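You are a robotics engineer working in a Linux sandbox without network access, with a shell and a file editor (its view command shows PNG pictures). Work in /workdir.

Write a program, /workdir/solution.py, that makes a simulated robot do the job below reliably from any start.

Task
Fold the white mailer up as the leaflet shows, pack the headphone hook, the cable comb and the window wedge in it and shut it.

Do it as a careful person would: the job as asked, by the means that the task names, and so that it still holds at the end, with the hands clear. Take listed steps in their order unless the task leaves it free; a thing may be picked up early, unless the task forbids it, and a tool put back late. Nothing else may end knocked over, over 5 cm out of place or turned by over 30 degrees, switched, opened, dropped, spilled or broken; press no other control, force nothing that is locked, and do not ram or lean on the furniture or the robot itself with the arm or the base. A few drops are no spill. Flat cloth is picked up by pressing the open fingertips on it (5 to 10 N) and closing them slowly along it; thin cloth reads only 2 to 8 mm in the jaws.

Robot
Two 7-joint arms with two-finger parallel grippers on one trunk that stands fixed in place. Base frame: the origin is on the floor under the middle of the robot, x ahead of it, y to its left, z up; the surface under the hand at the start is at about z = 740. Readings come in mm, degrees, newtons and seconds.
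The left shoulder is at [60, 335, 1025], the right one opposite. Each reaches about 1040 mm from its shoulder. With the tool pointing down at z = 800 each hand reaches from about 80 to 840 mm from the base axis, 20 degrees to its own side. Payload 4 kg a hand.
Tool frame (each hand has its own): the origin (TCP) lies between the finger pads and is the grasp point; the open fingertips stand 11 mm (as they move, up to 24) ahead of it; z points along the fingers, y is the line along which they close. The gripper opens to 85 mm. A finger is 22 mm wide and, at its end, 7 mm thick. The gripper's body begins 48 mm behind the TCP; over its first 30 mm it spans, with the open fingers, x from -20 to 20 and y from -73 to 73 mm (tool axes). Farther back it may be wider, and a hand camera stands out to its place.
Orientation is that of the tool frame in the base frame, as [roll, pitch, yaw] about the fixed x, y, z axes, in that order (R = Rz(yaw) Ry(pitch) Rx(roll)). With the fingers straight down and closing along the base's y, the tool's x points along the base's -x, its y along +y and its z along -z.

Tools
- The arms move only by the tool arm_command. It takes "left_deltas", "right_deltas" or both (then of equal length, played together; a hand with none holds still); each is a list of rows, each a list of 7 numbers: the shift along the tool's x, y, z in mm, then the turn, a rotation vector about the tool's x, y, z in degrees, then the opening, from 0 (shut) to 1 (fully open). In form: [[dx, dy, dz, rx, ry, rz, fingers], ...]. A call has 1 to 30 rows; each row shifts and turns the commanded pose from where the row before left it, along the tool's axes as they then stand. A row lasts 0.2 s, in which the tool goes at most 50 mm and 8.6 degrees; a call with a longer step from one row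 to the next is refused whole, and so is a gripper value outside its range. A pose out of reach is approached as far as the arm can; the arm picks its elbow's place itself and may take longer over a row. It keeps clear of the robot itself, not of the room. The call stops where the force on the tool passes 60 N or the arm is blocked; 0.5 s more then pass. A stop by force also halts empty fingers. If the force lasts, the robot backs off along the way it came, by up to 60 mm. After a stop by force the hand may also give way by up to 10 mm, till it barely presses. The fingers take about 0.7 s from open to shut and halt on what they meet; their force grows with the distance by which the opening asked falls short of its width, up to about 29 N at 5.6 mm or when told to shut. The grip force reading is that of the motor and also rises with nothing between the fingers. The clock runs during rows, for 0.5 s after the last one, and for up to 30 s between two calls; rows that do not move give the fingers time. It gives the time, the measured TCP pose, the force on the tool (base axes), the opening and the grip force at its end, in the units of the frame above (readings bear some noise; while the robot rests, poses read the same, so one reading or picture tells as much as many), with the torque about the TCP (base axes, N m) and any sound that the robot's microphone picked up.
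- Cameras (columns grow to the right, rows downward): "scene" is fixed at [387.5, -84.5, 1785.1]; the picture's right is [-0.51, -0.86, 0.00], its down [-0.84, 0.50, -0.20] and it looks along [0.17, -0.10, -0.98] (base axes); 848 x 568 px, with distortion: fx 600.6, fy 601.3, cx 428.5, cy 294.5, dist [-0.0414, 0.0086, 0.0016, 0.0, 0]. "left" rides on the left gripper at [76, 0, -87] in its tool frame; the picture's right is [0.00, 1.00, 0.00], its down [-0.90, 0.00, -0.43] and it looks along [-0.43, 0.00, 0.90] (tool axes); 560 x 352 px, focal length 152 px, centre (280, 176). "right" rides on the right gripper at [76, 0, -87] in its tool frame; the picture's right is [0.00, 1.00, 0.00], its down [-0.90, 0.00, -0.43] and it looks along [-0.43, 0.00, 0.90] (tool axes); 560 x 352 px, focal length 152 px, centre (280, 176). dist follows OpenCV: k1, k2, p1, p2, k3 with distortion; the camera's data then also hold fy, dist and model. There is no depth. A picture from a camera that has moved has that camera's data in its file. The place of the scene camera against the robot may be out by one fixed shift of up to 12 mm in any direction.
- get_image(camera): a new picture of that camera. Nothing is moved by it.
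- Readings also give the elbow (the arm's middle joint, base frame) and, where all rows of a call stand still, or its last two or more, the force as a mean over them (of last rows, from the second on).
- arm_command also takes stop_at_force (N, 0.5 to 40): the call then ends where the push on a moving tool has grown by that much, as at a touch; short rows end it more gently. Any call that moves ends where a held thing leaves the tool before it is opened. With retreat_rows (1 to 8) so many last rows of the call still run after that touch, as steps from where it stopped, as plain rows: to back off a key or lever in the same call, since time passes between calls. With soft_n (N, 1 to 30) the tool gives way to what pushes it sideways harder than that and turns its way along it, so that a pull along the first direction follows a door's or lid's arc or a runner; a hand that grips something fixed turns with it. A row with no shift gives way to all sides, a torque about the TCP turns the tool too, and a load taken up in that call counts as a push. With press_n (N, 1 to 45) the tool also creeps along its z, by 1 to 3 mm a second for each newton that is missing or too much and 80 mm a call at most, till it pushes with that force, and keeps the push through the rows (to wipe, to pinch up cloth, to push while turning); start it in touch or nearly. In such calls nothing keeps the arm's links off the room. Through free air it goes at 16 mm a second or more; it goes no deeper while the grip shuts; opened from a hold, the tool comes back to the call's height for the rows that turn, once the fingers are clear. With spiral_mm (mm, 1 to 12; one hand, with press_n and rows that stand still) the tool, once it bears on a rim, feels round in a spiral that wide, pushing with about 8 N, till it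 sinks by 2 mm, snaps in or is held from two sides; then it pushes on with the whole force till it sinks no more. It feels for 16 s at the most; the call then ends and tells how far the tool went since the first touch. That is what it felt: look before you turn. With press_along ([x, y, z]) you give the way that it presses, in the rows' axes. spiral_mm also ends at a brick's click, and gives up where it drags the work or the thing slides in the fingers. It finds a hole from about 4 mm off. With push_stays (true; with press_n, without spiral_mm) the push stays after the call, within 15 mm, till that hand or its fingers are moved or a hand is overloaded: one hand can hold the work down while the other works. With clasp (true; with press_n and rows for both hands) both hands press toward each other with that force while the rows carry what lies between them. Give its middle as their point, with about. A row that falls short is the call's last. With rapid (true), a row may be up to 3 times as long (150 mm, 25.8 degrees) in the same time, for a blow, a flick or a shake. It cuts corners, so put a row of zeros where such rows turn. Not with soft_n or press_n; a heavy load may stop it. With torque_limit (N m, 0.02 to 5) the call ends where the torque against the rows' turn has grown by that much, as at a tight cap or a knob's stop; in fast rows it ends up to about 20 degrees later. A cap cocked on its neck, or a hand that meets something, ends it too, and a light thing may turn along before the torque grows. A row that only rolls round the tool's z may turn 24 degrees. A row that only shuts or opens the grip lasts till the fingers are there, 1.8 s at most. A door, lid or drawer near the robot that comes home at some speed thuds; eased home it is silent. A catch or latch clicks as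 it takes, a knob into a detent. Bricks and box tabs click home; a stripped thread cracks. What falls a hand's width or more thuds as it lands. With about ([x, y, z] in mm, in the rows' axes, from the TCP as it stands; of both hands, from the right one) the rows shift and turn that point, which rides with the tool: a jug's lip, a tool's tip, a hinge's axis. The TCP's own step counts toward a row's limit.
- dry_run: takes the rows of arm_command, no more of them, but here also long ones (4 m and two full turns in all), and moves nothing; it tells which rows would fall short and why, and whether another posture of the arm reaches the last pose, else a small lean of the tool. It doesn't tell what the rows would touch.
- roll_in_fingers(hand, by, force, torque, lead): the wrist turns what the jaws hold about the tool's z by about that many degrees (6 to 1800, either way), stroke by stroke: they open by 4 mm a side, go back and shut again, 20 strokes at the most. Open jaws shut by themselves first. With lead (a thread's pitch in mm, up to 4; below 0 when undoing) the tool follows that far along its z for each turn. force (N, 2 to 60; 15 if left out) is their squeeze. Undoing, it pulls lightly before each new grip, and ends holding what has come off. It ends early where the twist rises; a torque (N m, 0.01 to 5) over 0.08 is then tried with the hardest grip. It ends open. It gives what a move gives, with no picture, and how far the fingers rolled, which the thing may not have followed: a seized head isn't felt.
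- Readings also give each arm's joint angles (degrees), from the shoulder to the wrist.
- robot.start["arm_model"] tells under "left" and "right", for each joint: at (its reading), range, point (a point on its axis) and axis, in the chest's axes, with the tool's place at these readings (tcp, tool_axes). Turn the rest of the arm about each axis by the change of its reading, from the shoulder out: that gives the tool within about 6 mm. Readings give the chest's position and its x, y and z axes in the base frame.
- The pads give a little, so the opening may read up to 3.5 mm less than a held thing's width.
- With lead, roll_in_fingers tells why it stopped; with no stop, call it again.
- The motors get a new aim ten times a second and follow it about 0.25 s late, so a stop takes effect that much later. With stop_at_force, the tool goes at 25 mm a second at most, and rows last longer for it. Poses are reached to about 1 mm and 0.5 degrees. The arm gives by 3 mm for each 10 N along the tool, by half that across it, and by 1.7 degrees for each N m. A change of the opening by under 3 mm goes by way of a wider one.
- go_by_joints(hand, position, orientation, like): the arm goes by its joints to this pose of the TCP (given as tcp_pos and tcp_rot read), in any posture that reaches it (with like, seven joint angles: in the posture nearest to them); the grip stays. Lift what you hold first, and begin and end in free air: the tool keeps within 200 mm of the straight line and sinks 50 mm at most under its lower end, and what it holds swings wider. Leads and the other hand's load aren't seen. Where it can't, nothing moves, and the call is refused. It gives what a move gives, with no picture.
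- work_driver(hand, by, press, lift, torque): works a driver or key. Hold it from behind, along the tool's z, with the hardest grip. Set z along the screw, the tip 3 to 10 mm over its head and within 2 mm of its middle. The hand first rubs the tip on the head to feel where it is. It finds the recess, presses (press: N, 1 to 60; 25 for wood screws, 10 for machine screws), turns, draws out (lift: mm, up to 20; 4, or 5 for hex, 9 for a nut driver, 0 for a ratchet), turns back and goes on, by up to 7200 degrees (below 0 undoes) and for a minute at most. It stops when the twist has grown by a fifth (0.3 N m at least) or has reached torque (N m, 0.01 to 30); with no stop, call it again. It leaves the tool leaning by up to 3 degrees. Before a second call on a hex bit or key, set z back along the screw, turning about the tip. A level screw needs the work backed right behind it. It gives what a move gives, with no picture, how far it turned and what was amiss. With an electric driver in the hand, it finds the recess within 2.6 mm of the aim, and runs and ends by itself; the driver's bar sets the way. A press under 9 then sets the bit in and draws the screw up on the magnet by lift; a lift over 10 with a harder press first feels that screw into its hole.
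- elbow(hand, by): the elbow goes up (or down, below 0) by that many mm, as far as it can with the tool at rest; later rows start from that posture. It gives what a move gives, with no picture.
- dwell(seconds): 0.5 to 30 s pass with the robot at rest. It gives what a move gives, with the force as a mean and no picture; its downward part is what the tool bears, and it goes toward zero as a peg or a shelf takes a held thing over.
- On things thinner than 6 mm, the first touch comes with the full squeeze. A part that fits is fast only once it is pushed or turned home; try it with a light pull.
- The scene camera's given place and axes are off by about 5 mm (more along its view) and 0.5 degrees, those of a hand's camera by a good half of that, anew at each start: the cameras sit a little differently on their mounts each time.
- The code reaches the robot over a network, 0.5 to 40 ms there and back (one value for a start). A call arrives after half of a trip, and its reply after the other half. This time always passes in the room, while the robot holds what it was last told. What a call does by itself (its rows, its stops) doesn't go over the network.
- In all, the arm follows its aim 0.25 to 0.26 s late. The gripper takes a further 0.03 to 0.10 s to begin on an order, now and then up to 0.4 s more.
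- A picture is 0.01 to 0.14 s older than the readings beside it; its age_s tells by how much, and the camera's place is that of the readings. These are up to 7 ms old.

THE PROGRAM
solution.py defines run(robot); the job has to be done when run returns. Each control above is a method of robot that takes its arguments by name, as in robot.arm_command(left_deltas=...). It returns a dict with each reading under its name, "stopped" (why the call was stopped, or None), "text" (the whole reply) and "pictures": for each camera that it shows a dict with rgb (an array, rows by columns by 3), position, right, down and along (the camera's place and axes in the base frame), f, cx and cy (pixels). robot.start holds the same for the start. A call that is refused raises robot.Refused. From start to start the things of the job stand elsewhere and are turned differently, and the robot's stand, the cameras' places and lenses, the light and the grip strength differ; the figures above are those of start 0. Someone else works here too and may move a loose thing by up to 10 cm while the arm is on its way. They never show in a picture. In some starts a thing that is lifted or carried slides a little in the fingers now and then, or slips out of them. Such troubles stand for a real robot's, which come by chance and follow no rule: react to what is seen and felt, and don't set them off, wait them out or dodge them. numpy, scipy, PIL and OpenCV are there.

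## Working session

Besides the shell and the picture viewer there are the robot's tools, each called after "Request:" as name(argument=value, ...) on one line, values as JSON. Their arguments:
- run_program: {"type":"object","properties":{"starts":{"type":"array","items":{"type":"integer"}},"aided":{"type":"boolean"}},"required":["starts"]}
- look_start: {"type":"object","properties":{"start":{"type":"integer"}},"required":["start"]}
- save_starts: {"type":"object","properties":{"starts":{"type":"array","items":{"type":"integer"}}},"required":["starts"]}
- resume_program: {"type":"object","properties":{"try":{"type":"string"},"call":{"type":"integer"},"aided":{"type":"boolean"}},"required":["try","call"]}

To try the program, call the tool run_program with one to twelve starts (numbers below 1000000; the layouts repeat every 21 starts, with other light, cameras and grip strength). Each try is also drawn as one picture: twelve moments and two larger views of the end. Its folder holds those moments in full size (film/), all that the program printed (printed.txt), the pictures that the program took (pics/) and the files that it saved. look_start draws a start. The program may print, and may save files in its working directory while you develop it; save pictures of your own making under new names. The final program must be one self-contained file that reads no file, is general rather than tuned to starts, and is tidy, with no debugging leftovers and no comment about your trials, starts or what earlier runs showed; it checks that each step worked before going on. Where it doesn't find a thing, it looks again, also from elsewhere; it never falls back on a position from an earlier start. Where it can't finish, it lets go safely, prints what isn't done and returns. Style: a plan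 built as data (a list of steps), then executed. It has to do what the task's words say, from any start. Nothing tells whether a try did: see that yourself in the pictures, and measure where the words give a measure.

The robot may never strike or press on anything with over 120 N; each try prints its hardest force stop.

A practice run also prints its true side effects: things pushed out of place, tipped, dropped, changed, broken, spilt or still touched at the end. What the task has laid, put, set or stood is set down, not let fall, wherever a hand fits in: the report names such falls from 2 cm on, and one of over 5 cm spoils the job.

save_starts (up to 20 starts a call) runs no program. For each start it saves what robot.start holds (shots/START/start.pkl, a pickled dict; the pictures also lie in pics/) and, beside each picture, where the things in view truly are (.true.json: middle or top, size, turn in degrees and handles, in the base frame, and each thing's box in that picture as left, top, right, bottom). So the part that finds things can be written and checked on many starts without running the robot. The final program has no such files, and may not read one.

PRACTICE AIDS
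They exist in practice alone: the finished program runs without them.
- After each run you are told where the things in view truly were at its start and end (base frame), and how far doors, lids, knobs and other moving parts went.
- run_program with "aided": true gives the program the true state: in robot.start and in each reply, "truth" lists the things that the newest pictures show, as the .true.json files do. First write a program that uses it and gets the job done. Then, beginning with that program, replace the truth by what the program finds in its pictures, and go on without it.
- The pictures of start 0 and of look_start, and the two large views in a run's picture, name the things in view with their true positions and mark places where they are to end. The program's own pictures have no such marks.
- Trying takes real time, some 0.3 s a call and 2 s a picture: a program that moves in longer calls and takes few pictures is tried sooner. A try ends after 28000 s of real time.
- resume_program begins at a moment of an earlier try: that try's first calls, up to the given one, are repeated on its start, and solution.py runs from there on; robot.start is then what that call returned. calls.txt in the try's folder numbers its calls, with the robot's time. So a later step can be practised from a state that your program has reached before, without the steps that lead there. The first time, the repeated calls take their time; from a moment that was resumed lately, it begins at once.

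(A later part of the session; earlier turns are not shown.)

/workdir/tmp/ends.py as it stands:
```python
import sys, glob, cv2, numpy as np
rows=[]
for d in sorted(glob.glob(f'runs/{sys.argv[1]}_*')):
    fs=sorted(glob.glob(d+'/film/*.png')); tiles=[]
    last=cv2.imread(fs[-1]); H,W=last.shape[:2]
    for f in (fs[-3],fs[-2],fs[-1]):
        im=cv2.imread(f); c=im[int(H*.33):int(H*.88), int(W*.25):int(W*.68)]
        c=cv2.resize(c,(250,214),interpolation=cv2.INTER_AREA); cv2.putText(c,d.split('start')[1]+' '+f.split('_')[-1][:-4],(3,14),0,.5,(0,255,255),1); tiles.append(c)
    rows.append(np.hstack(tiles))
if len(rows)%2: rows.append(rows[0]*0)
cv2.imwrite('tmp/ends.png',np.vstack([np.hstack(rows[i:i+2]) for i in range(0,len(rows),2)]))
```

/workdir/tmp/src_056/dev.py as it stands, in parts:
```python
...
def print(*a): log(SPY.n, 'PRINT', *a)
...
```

```bash
cd /workdir; cat src/pack.py src/shut.py; cat mk.sh res.py; cat src/dev.py
```

```text
# ---------------------------------------------------------------- packing
# name: point and width of the grip across it, and of the grip along it
GRIPS = {'headphone hook': (((6, 0), 40), ((0, 10), 70)),
         'cable comb': (((0, 0), 26), ((0, 0), 68)),
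         'window wedge': (((-10, 0), 26), ((0, 0), 73))}
BERTHS = (41, -49, -7)
PLAIN_GRIPS = [(False, lean) for lean in (10, 0, 20)]
ALL_GRIPS = [(lengthwise, sign * lean) for lean in range(0, 50, 8) for lengthwise in (False, True) for sign in (1, -1)]
LOOKOUTS = [(480, 400), (640, 450), (620, 260), (420, 220)]


def find(b, name, cameras=CAMERAS):
    """Find a thing from where the hands are, else from other places. Returns the side of the hand that is to take it."""
    found = find_thing(b.views(cameras), name, WORK_PLACE)
    if found is None and cameras != CAMERAS:
        raise Trouble(f'the {name} is not under the hand')
    for x, y in LOOKOUTS:
        if found is None:
            b.travel({s: upright(b, s, (x, -s * y, TABLE + 190), 20) for s in b.hands})
            found = find_thing(b.views(), name, WORK_PLACE)
    if found is None:
        raise Trouble(f'the {name} is not found')
    b.things[name] = found
    return 1 if found[0][1] < b.origin[1] else -1


def place_of(b, name):
    return (b.things[name][0] - b.origin) @ b.axes


def in_mailer(b, name):
    u, v, _ = place_of(b, name)
    return abs(u) < 80 and abs(v) < 50


def clear_of_mailer(b, pose):
    """The least distance between the hand and the mailer, once that stands with its lid up."""
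    p, R, gap = pose
    balls = np.array([(0, s * y, z, r) for s in (1, -1) for y, z, r in ((gap / 2 + 26, -15, 15), (52, -55, 24))]
                     + [(0, 0, -90, 42), (0, 0, -170, 50), (80, 0, -95, 28), (45, 0, -170, 45)], float)
    at = (p + balls[:, :3] @ R.T - b.origin) @ b.axes
    blocks = (((-95, -58, 0), (95, 62, 66)), ((-136, 45, 66), (136, 70, 170)), ((-80, 40, 170), (80, 75, 230)))
    gaps = [(np.linalg.norm(at - np.clip(at, *block), axis=1) - balls[:, 3]).min() for block in blocks]
    return min(gaps) if b.angles['back'] > 10 else np.inf


def backed_off(pose, by, gap=None):
    p, R, old_gap = pose
    return p - R @ Z * by, R, old_gap if gap is None else gap


def comfortable(b, side, pose):
    """Whether the wrist can turn to this pose, reaches it with some room and keeps the hand off the mailer."""
    p, R, _ = pose
    toward = (SHOULDERS[b.hands[side]] - p) * vec(1, 1, 0)
    heading = np.degrees(np.arctan2(-side * np.cross(toward, R[:, 0])[2], toward @ R[:, 0]))
    return (not -160 < heading < -22 and 330 < np.linalg.norm(wrist(b.hands[side], pose) + Z * 50) < 722
            and min(clear_of_mailer(b, pose), clear_of_mailer(b, backed_off(pose, 110))) > 4)


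def grasp_pose(b, side, name, choices):
    """The first pose round the thing, of these (lengthwise, lean toward the camera), that is free and in reach."""
    (middle, axes), hand = b.things[name], b.hands[side]
    for lengthwise, lean in choices:
        point, width = GRIPS[name][lengthwise]
        if abs(axes[2, 2]) < 0.5 and not lengthwise:
            width = THICK
        tip = vec(*(middle + axes @ vec(*point, 0))[:2], TABLE + 3.5 + 11 * sin(abs(lean)))
        line = np.cross(Z, axes @ U) if lengthwise else axes @ U
        for camera in sorted((line, -line), key=lambda way: way @ (tip - SHOULDERS[hand])):
            R = rot(np.cross(Z, camera), lean) @ down(camera)
            pose = tip - R @ Z * tip_ahead(width), R, width
            if comfortable(b, side, pose) and b.arms.reaches(hand, b.arms.swing(hand, backed_off(pose, 110)) + [pose]):
                return pose
    return None


def holding(b, side):
    return b.arms.gap(b.hands[side]) > 7


def carry(b, side, name, path, step):
    b.move({side: path}, step=step, laden=True)
    if not holding(b, side):
        raise Trouble(f'the {name} is not in the fingers')


def take(b, side, name, choices):
    """Go to a thing, look at it again from close by, grip it and lift it a little. Returns the pose of the grip."""
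    first = grasp_pose(b, side, name, choices)
    if first is None:
        raise Trouble(f'the {name} is out of reach')
    wide = min(WIDEST, first[2] + 34)
    b.travel({side: backed_off(first, 110, wide)})
    b.move({side: [backed_off(first, 45, wide)]}, step=25, free=True)
    find(b, name, [b.hands[side]])
    pose = grasp_pose(b, side, name, choices)
    if pose is None or np.linalg.norm(pose[0] - first[0]) > 25 or np.linalg.norm(turn_between(pose[1], first[1])) > 0.5:
        raise Trouble(f'the {name} has moved')
    p, R, width = pose
    b.move({side: [backed_off(pose, 30, wide)]}, free=True)
    b.approach(side, [(p, R, wide)])
    b.move({side: [(p, R, width + 4), (p, R, 0.0), (p, R, 0.0)]})
    b.carrier = side
    carry(b, side, name, [(p + Z * 22, R, 0.0)], 12)
    return pose


def set_down(b, side, pose):
    """Lower the held thing till it stands, open the fingers a little and draw them out."""
    p, R, _ = pose
    b.move({side: [(p - Z * 4, R, 0.0)]}, step=4, stop_at_force=3)
    b.move({side: [b.shifted(side, Z * 1, min(WIDEST, b.arms.gap(b.hands[side]) + 11))] * 2})
    b.carrier = None
    b.move({side: [backed_off(b.shifted(side), by) for by in (20, 110)]}, free=True)


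def set_aside(b, side, name):
    """Lay a thing out of the way of the folding, where a plain grip reaches it."""
    hand = b.hands[side]
    p, R, width = take(b, side, name, ALL_GRIPS)
    others = [middle for other, (middle, _) in b.things.items() if other != name]

    def room(place):
        return min(120, np.linalg.norm(place - b.origin) - 210, *(np.linalg.norm(place - middle) for middle in others))

    places = [vec(x, -side * y, p[2]) for x in (560, 620, 680) for y in (390, 430, 470, 510)]
    square = np.degrees(np.arctan2(R[1, 0], -R[0, 0]))
    for place in sorted(places, key=lambda place: np.linalg.norm(place - p) / 10 - room(place)):
        for turn in (square, square + 180, 0):
            goal = place, rot(Z, turn) @ R, 0.0
            path = b.arms.swing(hand, (place + Z * 22, *goal[1:]))
            if comfortable(b, side, goal) and b.arms.reaches(hand, path + [goal, backed_off(goal, 110)]):
                carry(b, side, name, path, 30)
                return set_down(b, side, goal)
    raise Trouble(f'there is no place for the {name}')


def clear_away(b, name):
    """A thing that lies where the blank or the hands will pass is laid aside."""
    side = find(b, name)
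    if abs(b.things[name][0][1]) < 345 or grasp_pose(b, side, name, PLAIN_GRIPS) is None:
        b.travel({-side: parked(b, -side)})
        set_aside(b, side, name)
        find(b, name)
        if abs(b.things[name][0][1]) < 330:
            raise Trouble(f'the {name} is still in the way')


def draw_along(b, side, name, shift):
    """Press on the middle of a thing that lies too near a wall and draw it away from that, by this shift."""
    (u, v, _), way = place_of(b, name), unit(shift)
    u, v = u - 4 * way[0], max(v, -32) if in_mailer(b, name) else v - 10 * way[1]
    leaning = down(-V, 26 * way[0], min(26 * way[1], -v / 3, 0))
    b.travel({side: b.pose((side * 165, -25, 115), leaning)})
    b.move({side: [b.pose((u, v, 115), leaning), b.pose((u, v, 75), leaning)]}, free=True)
    b.touch_down(side, 76)
    b.hold_down(side, 9)
    b.push(side, [b.shifted(side, shift)], 9, -Z, step=5)
    b.move({side: [b.shifted(side, Z * 6 - 2 * way), backed_off(b.shifted(side), 30), b.shifted(side, Z * 100 + 12 * way)]}, free=True)


def keep_off_walls(b, name):
    """Inside the mailer a thing must leave room for the wings and the tuck flap."""
    for _ in range(3):
        points = (corners(name, *b.things[name]).reshape(-1, 3) - b.origin) @ b.axes
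        beyond = (points - np.clip(points, (-70, -47, -99), (70, 99, 99))) * vec(1, 1, 0)
        beyond = beyond.max(0) + beyond.min(0)
        if not beyond.any():
            return
        side = 1 if points[:, 0].mean() > 0 else -1
        press_wall(b, -side)
        draw_along(b, side, name, -beyond - 9 * np.sign(beyond))
        leave_wall(b, -side)
        stand_back(b)
        b.look()
        find(b, name)


def put_in(b, side, name):
    """Set a thing in a free berth of the mailer. Near a side wall the hand leans away from that."""
    p, R, width = take(b, side, name, PLAIN_GRIPS)
    taken = [place_of(b, other)[0] for other in b.things if in_mailer(b, other)]
    u = max(BERTHS, key=lambda berth: min([34, *(abs(berth - other) for other in taken)]))
    lean, tilt = np.degrees(np.arccos(-R[2, 2])), -22 * np.sign(u) * (abs(u) > 20)
    along = (p + R @ Z * tip_ahead(width) - b.things[name][0]) @ unit(R[:, 0] * vec(1, 1, 0))
    goal = b.pose((u, lean / 3 - 4 - along, CARD + 3.5 + 11 * sin(lean) + (width / 2 + 2) * sin(abs(tilt))),
                  rot(V, tilt) @ down(-V, 0, -lean), width)

    def over(*shift):
        return goal[0] + b.axes @ vec(*shift), goal[1], 0.0

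    carry(b, side, name, b.arms.swing(b.hands[side], (over(side * 230 - u, -25, 24)[0], b.axes @ down(-V, 0, -lean), 0.0)), 40)
    carry(b, side, name, [over(side * 165 - u, -25, 85), over(0, -25, 85), over(0, -4, 55), over(0, 0, 22)], 30)
    set_down(b, side, goal)


def pack(b, name):
    """Put a thing in the mailer. If no plain grip reaches it, it is first drawn clear of the mailer or laid elsewhere."""
    make_room(b)
    side = find(b, name)
    if not in_mailer(b, name):
        away = place_of(b, name) - np.clip(place_of(b, name), (-79, -49, -99), (79, 49, 99))
        if np.linalg.norm(away) < 115 and grasp_pose(b, side, name, ALL_GRIPS) is None:
            draw_along(b, side, name, unit(away) * 150 - away)
            stand_back(b)
            find(b, name)
        if grasp_pose(b, side, name, PLAIN_GRIPS) is None:
            set_aside(b, side, name)
            find(b, name)
        put_in(b, side, name)
        stand_back(b)
        b.look()
        find(b, name)
    if not in_mailer(b, name):
        raise Trouble(f'the {name} is not in the mailer')
    keep_off_walls(b, name)


# ---------------------------------------------------------------- shutting
def press_wall(b, s):
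    """The shut fingers, leaning clear of the lid's way, press on a side wall's top."""
    axes = down(-V, s * 39, -8)
    b.travel({s: b.pose((s * 135, -15, 110), axes), -s: ready(b, -s)})
    b.move({s: [b.pose((s * 94, -5, 80), axes), b.pose((s * 87, -5, 72), axes)]}, step=20, free=True)
    b.move({s: [b.shifted(s, U * (s * 86.3 - b.tip(s)[0]))]})
    b.hold_down(s, 22, 0)
    if b.tip(s)[2] < 56:
        raise Trouble('the fingers have slid off the side wall')
    b.look()


def leave_wall(b, s):
    b.move({s: [b.shifted(s, (s * 5, 0, 14)), b.shifted(s, (s * 60, -15, 40)), ready(b, s)]}, free=True)


def on_tuck(b, s, lid, tuck, gap=0.0, off=0.0):
    """The fingers round the tuck flap's corner, from the side."""
    angles = {**b.angles, 'lid': lid, 'tuck': tuck}
    x, z = vec(s * sin(25), -cos(25), 0), vec(-s * cos(25), -sin(25), 0)
    axes = placements(angles)['tuck'][0] @ np.stack([x, np.cross(z, x), z], 1)
    return b.pose(spot(angles, 'tuck', s * 54, 257, CARD / 2) - axes @ Z * off, axes, gap)


def fold_tuck(b, s, over=114):
    """Grip the tuck flap and roll it forward about its crease."""
    make_room(b)
    press_wall(b, -s)
    lid, first = b.angles['lid'], max(0, b.angles['tuck'])
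    b.travel({s: on_tuck(b, s, lid, first, 56, 110)})
    b.arms.lift_elbow(b.hands[s], 1280)
    b.move({s: [on_tuck(b, s, lid, first, 56)]}, step=25, free=True)
    b.move({s: [on_tuck(b, s, lid, first, gap) for gap in (25, 0, 0)]})
    b.move({s: [on_tuck(b, s, lid - np.interp(a, [50, over], [0, 11]), a) for a in span(first, over, 8)]})
    b.robot.dwell(seconds=2)
    b.peek('tuck over')
    b.move({s: [on_tuck(b, s, lid - np.interp(a, [62, over], [0, 11]), a) for a in span(over, 62, 8)]})
    b.move({s: [on_tuck(b, s, lid, 62, 30), on_tuck(b, s, lid, 62, 30), on_tuck(b, s, lid, 62, 30, 110)]}, free=True)
    leave_wall(b, -s)
    stand_back(b)
    b.look({'tuck': 60})


def wing_pose(b, s, angle, giving, shift=(0, 0, 0)):
    """The shut fingers on the wing's outer face. The lid gives way: forward at first, backward at last."""
    axes, angles = down(-V, s * 50, np.interp(angle, [0, 90, 170], [12, -12, -42])), {**b.angles, named('wing', s): angle}
    if giving:
        angles.update(back=np.interp(angle, [70, 150], [91, 87]), lid=np.interp(angle, [50, 160], [17, 0]))
    return b.pose(against(angles, named('wing', s), s * 123, 178, axes) + vec(*shift), axes)


def fold_wing(b, s, over=170):
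    """Sweep a wing of the lid far in, so that it springs back to a little more than square."""
    make_room(b)
    press_wall(b, -s)
    first = min(0, b.angles[named('wing', s)])
    b.travel({s: wing_pose(b, s, first, False, (s * 75, 22, 20))})
    b.move({s: [wing_pose(b, s, first, False, (0, 22, 0))]}, free=True)
    b.move({s: [wing_pose(b, s, a, a > 0) for a in span(first + 12, over, 12)]})
    b.robot.dwell(seconds=3)
    b.peek('wing over')
    b.move({s: [wing_pose(b, s, a, True) for a in span(over, 85, 20)] + [wing_pose(b, s, 85, True, (s * 50, -10, 10)), ready(b, s)]},
           free=True)
    leave_wall(b, -s)
    b.look({named('wing', s): 99})


def on_lid(b, s, lid, back, gap=80, lean=0, tuck=None, shift=(0, 0, 0)):
    """The open hand over the lid's edge: its far fingertip bears on the lid, so far `back` from the tuck flap.
    With an angle for that flap, the near fingertip bears on it."""
    angles = {'back': 91, 'lid': lid, 'tuck': tuck or 0}
    far = spot(angles, 'lid', s * 28, 228.7 - back)
    if tuck:
        across = far - spot(angles, 'tuck', s * 28, 268)
        gap, lean = np.linalg.norm(across), np.degrees(np.arctan2(across[2], across[1]))
    return b.pose(far - gap / 2 * vec(0, cos(lean), sin(lean)) + vec(*shift), down(-s * U, 0, -lean), gap)


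def shut_lid(b, s):
    """One finger brings the lid down while the other bends the tuck flap in behind the front wall."""
    press_wall(b, -s)
    lid = min(45, b.angles['lid'] + b.angles['back'] - 91)
    b.travel({s: on_lid(b, s, lid, 22, 84, 8, shift=(s * 60, 8, 80))})
    b.move({s: [on_lid(b, s, lid, 22, 84, 8, shift=shift) for shift in ((0, 8, 70), (0, 10, 0))]}, step=25, free=True)
    b.move({s: [on_lid(b, s, a, np.interp(a, [20, 51], [22, 15]), 84, np.interp(a, [20, 51], [8, -3])) for a in span(lid, 51, 5)]})
    b.move({s: [on_lid(b, s, 51, 15, gap, -3) for gap in (70, 54)]})
    b.peek('lid half down')
    b.move({s: [on_lid(b, s, 51, np.interp(a, [55, 118], [15, 36]), tuck=a) for a in span(55, 118, 5)]})
    b.peek('tuck in')
    b.move({s: [on_lid(b, s, a, 36, tuck=118) for a in span(51, 66, 3)]})
    b.peek('entered')
    leave_wall(b, -s)
    b.move({s: [on_lid(b, s, a, 36, gap, lean) for a, gap, lean in ((66, 46, 28), (67, 54, 18), (68, 62, 10))]})
    b.move({s: [on_lid(b, s, a, 36, 62, np.interp(a, [68, 80], [10, 3])) for a in span(70, 90.5, 3)]})
    b.robot.dwell(seconds=5)
    b.peek('down')
    b.move({s: [b.shifted(s, shift) for shift in (Z * 4, Z * 10, Z * 20, (s * 30, -10, 90))] + [ready(b, s)]}, free=True)
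    b.travel({side: b.pose((side * 175, 50, 35), down(-V, side * 50)) for side in b.hands})
    b.angles.update(back=90, tuck=90)
    b.look({'lid': 90})
    stand_back(b)
#!/bin/bash
# mk.sh [final | extra.py]
cd /workdir/src; ALL="geo.py see.py things.py arms.py bench.py fold.py pack.py shut.py main.py"
if [ "$1" = final ]; then cat $ALL | grep -v 'b\.peek(' > ../solution.py; else cat $ALL dev.py $1 > ../solution.py; fi; python3 -m py_compile ../solution.py
"""res.py RUN call [extra.py]: build solution.py to resume at that STEP"""
import sys,pickle,re,subprocess
r,n=sys.argv[1],int(sys.argv[2]); st,m,th=pickle.load(open(f'/workdir/runs/{r}/step{n:03d}.pkl','rb'))
title=[l.split(' STEP ')[1].strip() for l in open(f'/workdir/runs/{r}/log.txt') if l.startswith(f'{n} STEP')][-1]
open('/workdir/tmp/extra.py','w').write(f"\nRESUME=({n},[s[0] for s in PLAN].index({title!r}),{st.tolist()},{ {k:v.tolist() for k,v in m.items()} },{ {k:[a.tolist() for a in v] for k,v in th.items()} })\n"+(open(sys.argv[3]).read() if len(sys.argv)>3 else ''))
subprocess.run(['/workdir/mk.sh','/workdir/tmp/extra.py']); print(title)


# ---------------------------------------------------------------- development hooks
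import time, pickle, json, traceback, sys, builtins
np.set_printoptions(precision=1, suppress=True, linewidth=200)
TRUE = {'front wall': 'front', 'back wall': 'back', 'lid': 'lid', 'tuck flap': 'tuck'}
for _s in ('left', 'right'):
    for _a, _b in (('front ear', 'front ear'), ('back ear', 'back ear'), ('outer wall', 'outer'), ('wall top', 'top'), ('inner wall', 'inner'), ('lid wing', 'wing')):
        TRUE[f'{_s} {_a}'] = f'{_b} {_s[0].upper()}'
def short(n): return ''.join(w[0] for w in n.split()) if ' ' in n else n[0].upper()
def log(*a): open('log.txt', 'a').write(' '.join(map(str, a)) + '\n')
def print(*a): log(SPY.n, 'PRINT', *a)
def caller(skip):
    f = sys._getframe(2)
    while f.f_code.co_name in skip and f.f_back: f = f.f_back
    return f.f_code.co_name
class Spy:
    def __init__(s, robot):
        s.r = robot; s.start = robot.start; s.n = 0; s.th = {}; s.fresh = set(); s.b = None; s.Refused = robot.Refused; s.t0 = time.time(); s.pics = {}
    def see(s, r):
        t = r.get('truth') or []
        if isinstance(t, dict): t = t.get('things', t)
        for x in t: s.th[x['name']] = x; s.fresh.add(x['name'])
    def __getattr__(s, name):
        def call(**kw):
            s.n += 1; r = getattr(s.r, name)(**kw)
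            if name == 'dry_run':
                if 'every row' not in r['text']: log(s.n, 'DRY', r['text'][:120])
            elif name == 'get_image': s.see(r); s.pics.update(r['pictures'])
            else:
                s.fresh = set(); s.pics = {}
                b = s.b; old = b.arms.reply; b.arms.reply = r
                o = f"{s.n} {caller(('call', 'move', 'push', 'travel', '<dictcomp>', 'hold_down', 'touch_down', 'approach'))[:12]} t={r['time_s']:.0f}"
                for side, h in b.hands.items():
                    if h + '_deltas' in kw or name != 'arm_command':
                        o += f" |{'+' if side > 0 else '-'} {b.tip(side)} e{b.axes.T @ (b.arms.measured(h)[0] - b.arms.aim[h][0])} F{b.force(side)} g{b.arms.gap(h):.0f}"
                b.arms.reply = old
                extra = [l for l in r['text'].split('\n') if not l.startswith(('left_', 'right_', 'time_s', 'chest', 'left joints', 'right joints', 'stops so far'))]
                log(' '.join(o.split()), *[e[:18] if e.startswith('stopped in row') and 'as much' in e else e for e in extra])
            return r
        return call
def dump(b, label, **more):
    s = SPY
    pickle.dump(dict(pics=s.pics, label=label, truth={k: s.th[k] for k in s.fresh}, fit=(b.eyes.mounts, b.state()), reply={k: v for k, v in b.arms.reply.items() if k.startswith(('left_', 'right_'))}, **more), open(f'look{s.n:03d}.pkl', 'wb'))
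def true_angles(): return {v: SPY.th['white mailer ' + k]['now'] for k, v in TRUE.items() if 'white mailer ' + k in SPY.fresh}
def true_place(b):
    if 'white mailer' not in SPY.fresh: return ''
    m = SPY.th['white mailer']; d = b.state()[:3] - vec(*m['centre'][:2], m['yaw']); d[2] = (d[2] + 180) % 360 - 180
    return f"err{d} z{m['centre'][2]:.0f} tilt{m['tilt']}"
_look, _follow, _find, _fit_blank, _carry = Bench.look, Eyes.follow, find, fit_blank, carry_out
def follow(e, views, expected, limits):
    st = _follow(e, views, expected, limits); SPY.last = dict(expected=expected, limits=limits, q=e.quality(views, st)); return st
def look(b, changes=()):
    label = caller(())
    try: return _look(b, changes)
    finally:
        t = true_angles(); items = []
        for n, a in b.angles.items():
            if n in t and abs(t[n] - a) > 4: items.append(f'{short(n)}={a:.0f}/{t[n]:.0f}')
            elif abs(a) > 3 and (n in SPY.last['limits'] or not ('ear' in n or abs(a - 90) < 4)): items.append(f'{short(n)}={a:.0f}' + ('' if n in t or not t else '?'))
        log(SPY.n, 'LOOK', label, *items, '|', b.state()[:3], f"q{SPY.last['q']:.2f}", true_place(b), f'({time.time() - SPY.t0:.0f}s)'); dump(b, label, **SPY.last)
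def peek(b, label):
    if not PEEK or 'truth' not in SPY.start: return
    for c in HANDS: SPY.get_image(camera=c)
    log(SPY.n, 'PEEK', label, *[f'{short(n)}={a:.0f}' for n, a in true_angles().items() if abs(a) > 3 and not ('ear' in n and abs(a - 89) < 4)], '|', true_place(b)); dump(b, label)
def find(b, name, cameras=CAMERAS):
    try: return _find(b, name, cameras)
    finally:
        m, ax = b.things.get(name, (np.zeros(3), np.eye(3))); yaw = np.degrees(np.arctan2(ax[1, 0], ax[0, 0])); t = SPY.th.get(name)
        log(SPY.n, 'FIND', name, m, f'{yaw:.0f} up{ax[2, 2]:.0f}', f"true {t['centre']} {t['yaw']} {t['tilt']}" if name in SPY.fresh else ''); dump(b, 'find ' + name)
def fit_blank(b, views, least, search=()):
    _fit_blank(b, views, least, search); log(SPY.n, 'CAL', b.state()[:3], f'q{b.eyes.quality(views, b.state()):.2f}', true_place(b))
def carry_out(b, title, *a):
    log(SPY.n, 'STEP', title); pickle.dump((b.state(), b.eyes.mounts, b.things), open(f'step{SPY.n:03d}.pkl', 'wb')); return _carry(b, title, *a)
Bench.look, Bench.peek, Eyes.follow, PEEK, RESUME = look, peek, follow, True, None
PLAN = [(t, find if f is _find else f, a, l) for t, f, a, l in PLAN]
def run(robot):
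    global SPY
    SPY = Spy(robot); b = SPY.b = Bench(SPY); first = 0
    try:
        if RESUME:
            SPY.n, first, state, mounts, things = RESUME; b.believe(np.array(state)); b.eyes.mounts = {k: np.array(v) for k, v in mounts.items()}
            b.things = {k: tuple(map(np.array, v)) for k, v in things.items()}
        for step in PLAN[first:]:
            if not carry_out(b, *step): return log(SPY.n, 'FAILED', step[0])
        log(SPY.n, 'DONE')
    except Exception: log(SPY.n, 'Error', traceback.format_exc()[-900:])
```

```bash
cd /workdir; python3 tmp/ends.py 056; ls runs/056_start211 runs/056_start211/pics | head -150; sed -n 225,300p runs/056_start211/calls.txt
```

```text
runs/056_start211:
calls.txt
film
film.png
pics
printed.txt
solution.py

runs/056_start211/pics:
000_left.json
000_left.png
000_right.json
000_right.png
000_scene.json
000_scene.png
001_left.json
001_left.png
002_right.json
002_right.png
003_scene.json
003_scene.png
005_left.json
005_left.png
006_right.json
006_right.png
007_scene.json
007_scene.png
009_left.json
009_left.png
010_right.json
010_right.png
011_scene.json
011_scene.png
013_left.json
013_left.png
014_right.json
014_right.png
015_scene.json
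015_scene.png
016_left.json
016_left.png
017_right.json
017_right.png
018_scene.json
018_scene.png
019_left.json
019_left.png
020_right.json
020_right.png
021_scene.json
021_scene.png
022_left.json
022_left.png
023_right.json
023_right.png
024_scene.json
024_scene.png
025_left.json
025_left.png
026_right.json
026_right.png
027_scene.json
027_scene.png
028_left.json
028_left.png
029_right.json
029_right.png
030_scene.json
030_scene.png
036_right.json
036_right.png
049_left.json
049_left.png
050_right.json
050_right.png
051_scene.json
051_scene.png
052_left.json
052_left.png
053_right.json
053_right.png
054_scene.json
054_scene.png
060_left.json
060_left.png
073_left.json
073_left.png
074_right.json
074_right.png
075_scene.json
075_scene.png
076_left.json
076_left.png
077_right.json
077_right.png
078_scene.json
078_scene.png
084_right.json
084_right.png
097_left.json
097_left.png
098_right.json
098_right.png
099_scene.json
099_scene.png
104_left.json
104_left.png
105_right.json
105_right.png
106_scene.json
106_scene.png
119_left.json
119_left.png
120_right.json
120_right.png
121_scene.json
121_scene.png
130_left.json
130_left.png
131_right.json
131_right.png
132_scene.json
132_scene.png
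138_left.json
138_left.png
139_right.json
139_right.png
140_scene.json
140_scene.png
151_left.json
151_left.png
152_right.json
152_right.png
153_scene.json
153_scene.png
159_left.json
159_left.png
160_right.json
160_right.png
161_scene.json
161_scene.png
175_left.json
175_left.png
176_right.json
176_right.png
177_scene.json
177_scene.png
183_left.json
183_left.png
184_right.json
225 310.2 s arm_command
226 312.9 s arm_command
227 314.1 s arm_command
228 315.8 s arm_command
229 318.4 s arm_command
230 318.4 s get_image
231 318.4 s get_image
232 318.5 s get_image
233 321.3 s arm_command
234 324.3 s arm_command
235 325.6 s arm_command
236 327.5 s arm_command
237 327.6 s get_image
238 327.6 s get_image
239 327.7 s get_image
240 330.1 s arm_command
241 333.6 s arm_command
242 335.9 s arm_command
243 335.9 s get_image
244 336.0 s get_image
245 336.0 s get_image
246 337.1 s arm_command
247 339.3 s arm_command
248 340.0 s arm_command
249 341.9 s arm_command
250 343.1 s arm_command
251 344.8 s arm_command
252 347.4 s arm_command
253 347.4 s get_image
254 347.4 s get_image
255 347.5 s get_image
256 353.4 s arm_command
257 354.9 s arm_command
258 358.2 s arm_command
259 361.7 s dwell
260 363.8 s arm_command
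261 366.0 s arm_command
262 366.0 s get_image
263 366.0 s get_image
264 366.1 s get_image
265 370.6 s arm_command
266 372.7 s arm_command
267 375.2 s arm_command
268 377.8 s arm_command
269 382.8 s arm_command
270 382.9 s get_image
271 382.9 s get_image
272 383.0 s get_image
273 385.3 s arm_command
274 386.3 s arm_command
275 388.4 s arm_command
276 390.2 s arm_command
277 391.7 s arm_command
278 392.6 s arm_command
279 393.8 s arm_command
280 395.8 s arm_command
281 398.3 s arm_command
282 400.8 s arm_command
283 403.1 s arm_command
284 403.1 s get_image
285 403.2 s get_image
286 403.2 s get_image
287 405.0 s arm_command
288 406.5 s arm_command
289 407.4 s arm_command
290 409.4 s arm_command
291 409.5 s get_image
292 409.5 s get_image
293 409.5 s get_image
294 411.9 s arm_command
295 415.4 s arm_command
296 417.6 s arm_command
297 417.6 s get_image
298 417.6 s get_image
299 417.7 s get_image
300 418.7 s arm_command
```

View /workdir/tmp/ends.png

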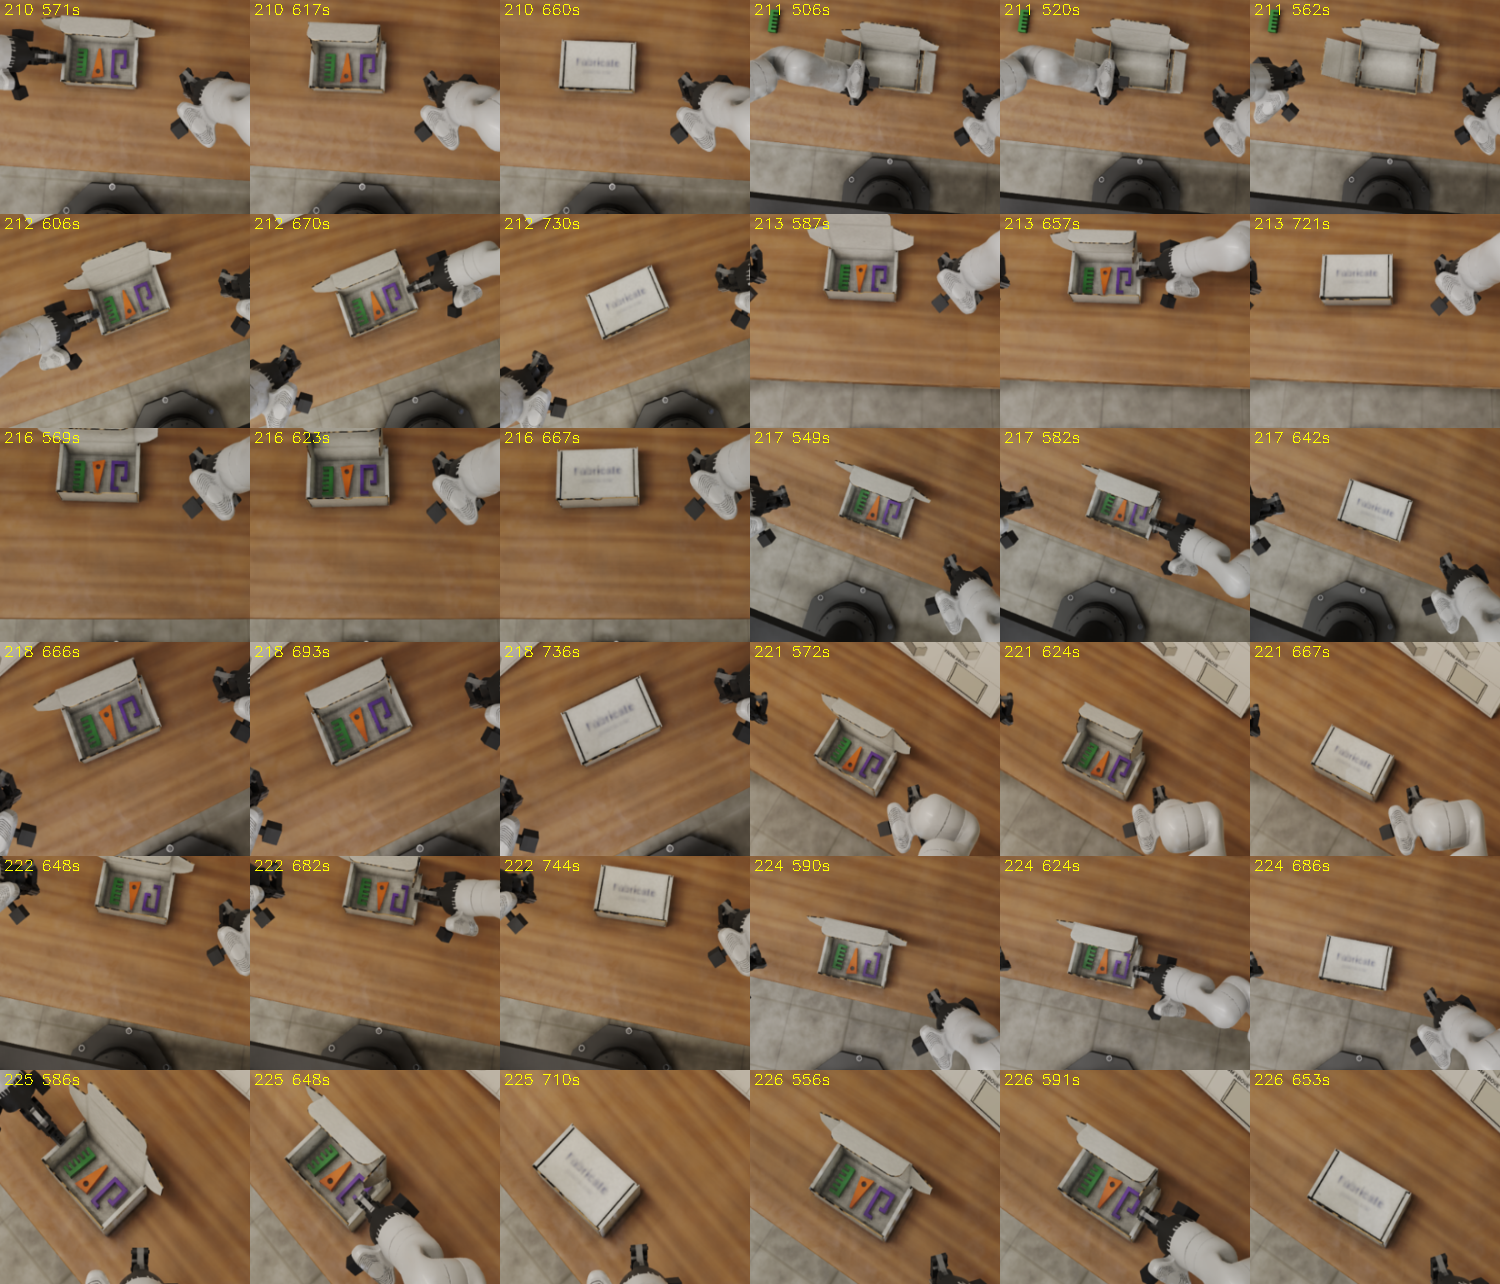

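```bash
cd /workdir; cat runs/056_start211/printed.txt; cat > tmp/mont.py <<'E'
import sys
from PIL import Image, ImageDraw
run=sys.argv[1]; names=sys.argv[3:]; cols=int(sys.argv[2])
import glob
ims=[]
for n in names:
    f=glob.glob(f'/workdir/runs/{run}/pics/{int(n):03d}_*.png')[0]
    im=Image.open(f).convert('RGB')
    if 'scene' in f: im=im.crop((280,150,560,326)).resize((560,352))
    ImageDraw.Draw(im).text((4,4),f.split('/')[-1],fill=(255,0,0)); ims.append(im)
rows=(len(ims)+cols-1)//cols
M=Image.new('RGB',(560*cols,352*rows))
for i,im in enumerate(ims): M.paste(im,(560*(i%cols),352*(i//cols)))
M.save('/workdir/tmp/mont.png')
E
python3 tmp/mont.py 056_start211 3 253 254 255 262 263 264 270 271 272
```

```text
raise the right wall and roll it in: the tabs have not clicked
raise the right wall and roll it in: the tabs have not clicked
raise the right wall and roll it in: the tabs have not clicked
raise the right wall and roll it in: the tabs have not clicked
Not done: raise the right wall and roll it in; roll the left wall in; pack the headphone hook; pack the cable comb; pack the window wedge; fold the tuck flap; fold the right wing; fold the left wing; shut the lidTraceback (most recent call last):
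  File "/workdir/tmp/mont.py", line 7, in <module>
    f=glob.glob(f'/workdir/runs/{run}/pics/{int(n):03d}_*.png')[0]
      ~~~~~~~~~~~~~~~~~~~~~~~~~~~~~~~~~~~~~~~~~~~~~~~~~~~~~~~~~^^^
IndexError: list index out of range
```

```bash
cd /workdir; ls runs/056_start211/pics | grep png | tail -n +75 | tr '\n' ' '
```

```text
190_scene.png 194_left.png 195_right.png 196_scene.png 213_left.png 214_right.png 215_scene.png 220_left.png 221_right.png 222_scene.png 239_left.png 240_right.png 241_scene.png 247_left.png 248_right.png 249_scene.png 257_left.png 258_right.png 259_scene.png 264_left.png 265_right.png 266_scene.png 270_left.png 271_right.png 272_scene.png 280_left.png 281_right.png 282_scene.png 290_left.png 291_right.png 292_scene.png 298_left.png 299_right.png 300_scene.png 312_left.png 314_right.png 315_scene.png 320_left.png 321_right.png 322_scene.png 326_left.png 327_right.png 328_scene.png 335_left.png 336_right.png 337_scene.png 349_left.png 350_right.png 351_scene.png 356_left.png 357_right.png 358_scene.png 362_left.png 363_right.png 364_scene.png 371_left.png 372_right.png 373_scene.png 385_left.png 386_right.png 387_scene.png 392_left.png 393_right.png 394_scene.png 398_left.png 399_right.png 400_scene.png 407_left.png 408_right.png 409_scene.png 421_left.png 422_right.png 423_scene.png 
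```

```bash
cd /workdir; cat > tmp/mont.py <<'E'
import sys,glob
from PIL import Image, ImageDraw
run=sys.argv[1]; names=sys.argv[3:]; cols=int(sys.argv[2])
calls=[int(l.split()[0]) for l in open(f'/workdir/runs/{run}/calls.txt') if 'get_image' in l]
files=[f for f in sorted(glob.glob(f'/workdir/runs/{run}/pics/*.png')) if '/000_' not in f]
print(len(calls),len(files))
m=dict(zip(calls[-len(files):],files))
ims=[]
for n in names:
    f=m[int(n)]
    im=Image.open(f).convert('RGB')
    if 'scene' in f: im=im.crop((260,150,540,326)).resize((560,352))
    ImageDraw.Draw(im).text((4,4),n+' '+f.split('/')[-1],fill=(255,0,0)); ims.append(im)
rows=(len(ims)+cols-1)//cols
M=Image.new('RGB',(560*cols,352*rows))
for i,im in enumerate(ims): M.paste(im,(560*(i%cols),352*(i//cols)))
M.save('/workdir/tmp/mont.png')
E
python3 tmp/mont.py 056_start211 3 253 254 255 262 263 264 270 271 272
```

```text
144 144
```

View /workdir/tmp/mont.png

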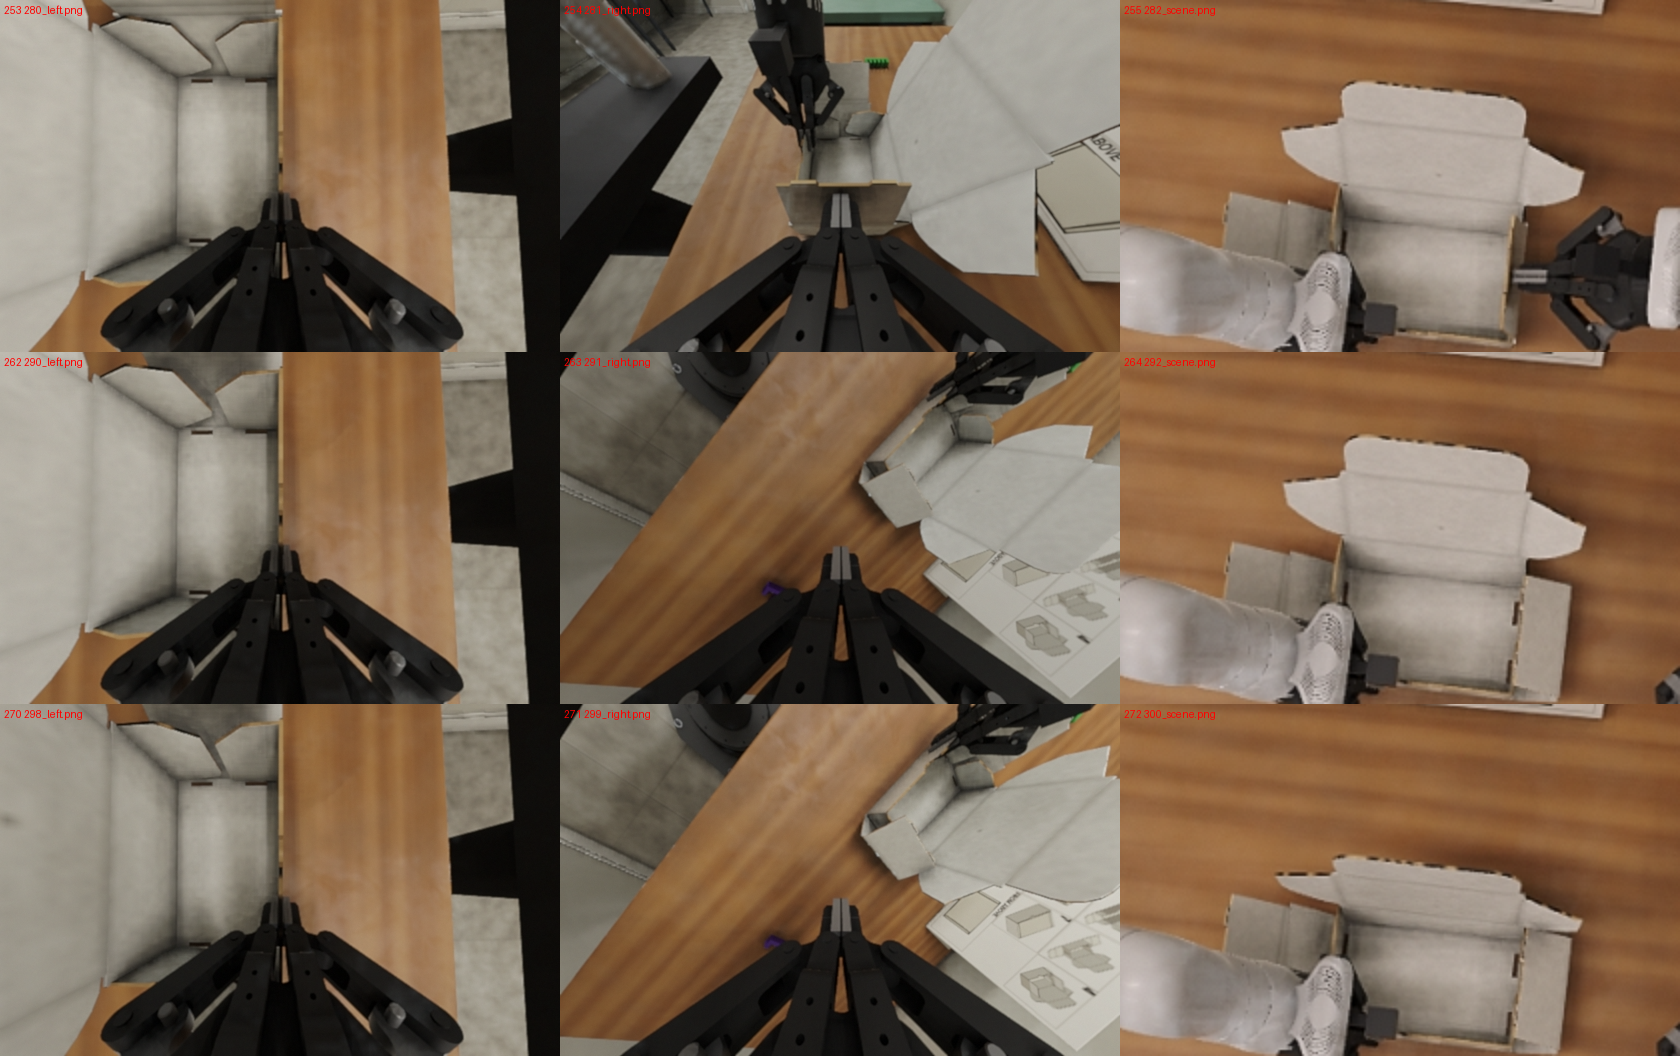

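```bash
cd /workdir; python3 - <<'E'
import glob
from PIL import Image, ImageDraw
def files(run):
    calls=[int(l.split()[0]) for l in open(f'/workdir/runs/{run}/calls.txt') if 'get_image' in l]
    fs=[f for f in sorted(glob.glob(f'/workdir/runs/{run}/pics/*.png')) if '/000_' not in f]
    return dict(zip(calls,fs))
m=files('056_start211')
ims=[]
for n in (253,262,270,284,291,297):
    im=Image.open(m[n]).convert('RGB').crop((90,0,330,130)).resize((720,390),Image.LANCZOS); ImageDraw.Draw(im).text((4,4),str(n),fill=(255,0,0)); ims.append(im)
for n in (263,271,285,292):
    im=Image.open(m[n]).convert('RGB').crop((260,50,500,180)).resize((720,390),Image.LANCZOS); ImageDraw.Draw(im).text((4,4),str(n),fill=(255,0,0)); ims.append(im)
M=Image.new('RGB',(1440,390*5))
for i,im in enumerate(ims): M.paste(im,(720*(i%2),390*(i//2)))
M.save('tmp/mont.png')
E
for r in 053_start101 053_start102 053_start103 053_start104 053_start109 053_start110; do grep -E "LOOK (leave_inner|raise_side|right_back)" runs/$r/log.txt | cut -c1-150; echo; done
```

```text
217 LOOK raise_side B=72 wR=12 oL=89 tL=7 iL=7 | [563.   -9.9 -91.7] q0.52  (792s)
240 LOOK raise_side B=73 oR=90 tR=7 iR=7 wR=12 oL=43 | [562.5  -9.8 -91.4] q0.49  (869s)
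249 LOOK leave_inner B=74 oR=48 tR=59 iR=25 wR=12 oL=42 | [562.3 -10.  -91.6] q0.55  (918s)
257 LOOK right_back_wall B=88 oR=48 tR=58 iR=25 wR=11 oL=42 | [562.8  -9.9 -91.5] q0.55  (956s)
290 LOOK raise_side B=86 wR=11 oL=90 tL=7 iL=7 | [584.4 -13.8 -92.4] q0.56  (1078s)

231 LOOK raise_side B=72 wR=12 oL=89 tL=7 iL=7 | [567.   10.9 -91.5] q0.57  (811s)
254 LOOK raise_side B=74 oR=90 tR=7 iR=7 wR=12 oL=42 | [567.5  11.2 -90.5] q0.57  (875s)
264 LOOK leave_inner B=75 oR=48 tR=60 iR=26 wR=12 oL=42 | [567.3  10.9 -90.8] q0.62  (926s)
272 LOOK right_back_wall B=86 oR=48 tR=59 iR=26 wR=11 oL=42 | [567.4  10.9 -90.8] q0.63  (971s)
306 LOOK raise_side B=83 L=-4 wR=11 oL=92 tL=7 iL=7 | [574.4  11.7 -91.2] q0.40  (1126s)

231 LOOK raise_side B=71 wR=11 oL=91 tL=5 iL=5 | [564.3  12.3 -90.8] q0.52  (824s)
254 LOOK raise_side B=73 oR=89 tR=7 iR=7 wR=11 oL=43 | [566.7  12.9 -90.2] q0.60  (895s)
263 LOOK leave_inner B=74 oR=48 tR=59 iR=26 wR=11 oL=43 | [566.2  12.2 -90.4] q0.63  (938s)
271 LOOK right_back_wall B=88 oR=48 tR=58 iR=25 wR=11 oL=43 | [566.3  12.1 -90.5] q0.63  (980s)
305 LOOK raise_side B=87 wR=11 oL=90 tL=6 iL=7 | [590.7   9.  -90.6] q0.58  (1108s)

232 LOOK raise_side B=72 wR=11 oL=93 tL=6 iL=6 | [565.   -8.  -90.7] q0.47  (832s)
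255 LOOK raise_side B=74 oR=88 tR=7 iR=7 wR=12 oL=46 | [566.2  -4.8 -89.6] q0.50  (902s)
264 LOOK leave_inner B=75 oR=48 tR=59 iR=26 wR=12 oL=45 | [566.2  -5.4 -89.7] q0.55  (945s)
272 LOOK right_back_wall B=89 oR=48 tR=58 iR=26 wR=11 oL=45 | [566.4  -5.7 -89.8] q0.56  (988s)
305 LOOK raise_side F=97 B=82 L=-3 wR=10 oL=93 tL=7 iL=7 | [572.9  -8.9 -91.2] q0.39  (1129s)

231 LOOK raise_side B=72 wR=12 oL=89 tL=7 iL=7 | [561.2   5.1 -91.1] q0.55  (773s)
254 LOOK raise_side B=73 oR=88 tR=8 iR=8 wR=12 oL=43 | [562.3   6.4 -90.5] q0.47  (835s)
264 LOOK leave_inner B=76 oR=48 tR=59 iR=26 wR=11 oL=42 | [562.    6.2 -90.7] q0.57  (892s)
272 LOOK right_back_wall B=85 oR=48 tR=58 iR=26 wR=11 oL=42 | [562.3   6.2 -90.7] q0.52  (937s)
305 LOOK raise_side F=94 B=81 wR=11 oL=90 tL=7 iL=7 | [567.7   7.5 -90.9] q0.53  (1111s)

257 LOOK raise_side B=72 wR=12 oL=90 tL=7 iL=7 | [561.6  -9.3 -90.9] q0.60  (865s)
280 LOOK raise_side B=74 oR=90 tR=7 iR=7 wR=12 oL=43 | [565.2  -8.5 -90.5] q0.53  (927s)
289 LOOK leave_inner B=75 oR=48 tR=59 iR=22 wR=12 oL=42 | [564.9  -8.9 -90.7] q0.60  (978s)
297 LOOK right_back_wall B=88 oR=48 tR=59 iR=23 wR=12 oL=42 | [565.4  -9.  -90.6] q0.55  (1025s)
329 LOOK raise_side B=87 wR=11 oL=90 tL=7 iL=6 | [587.3  -9.1 -90.4] q0.60  (1192s)
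```

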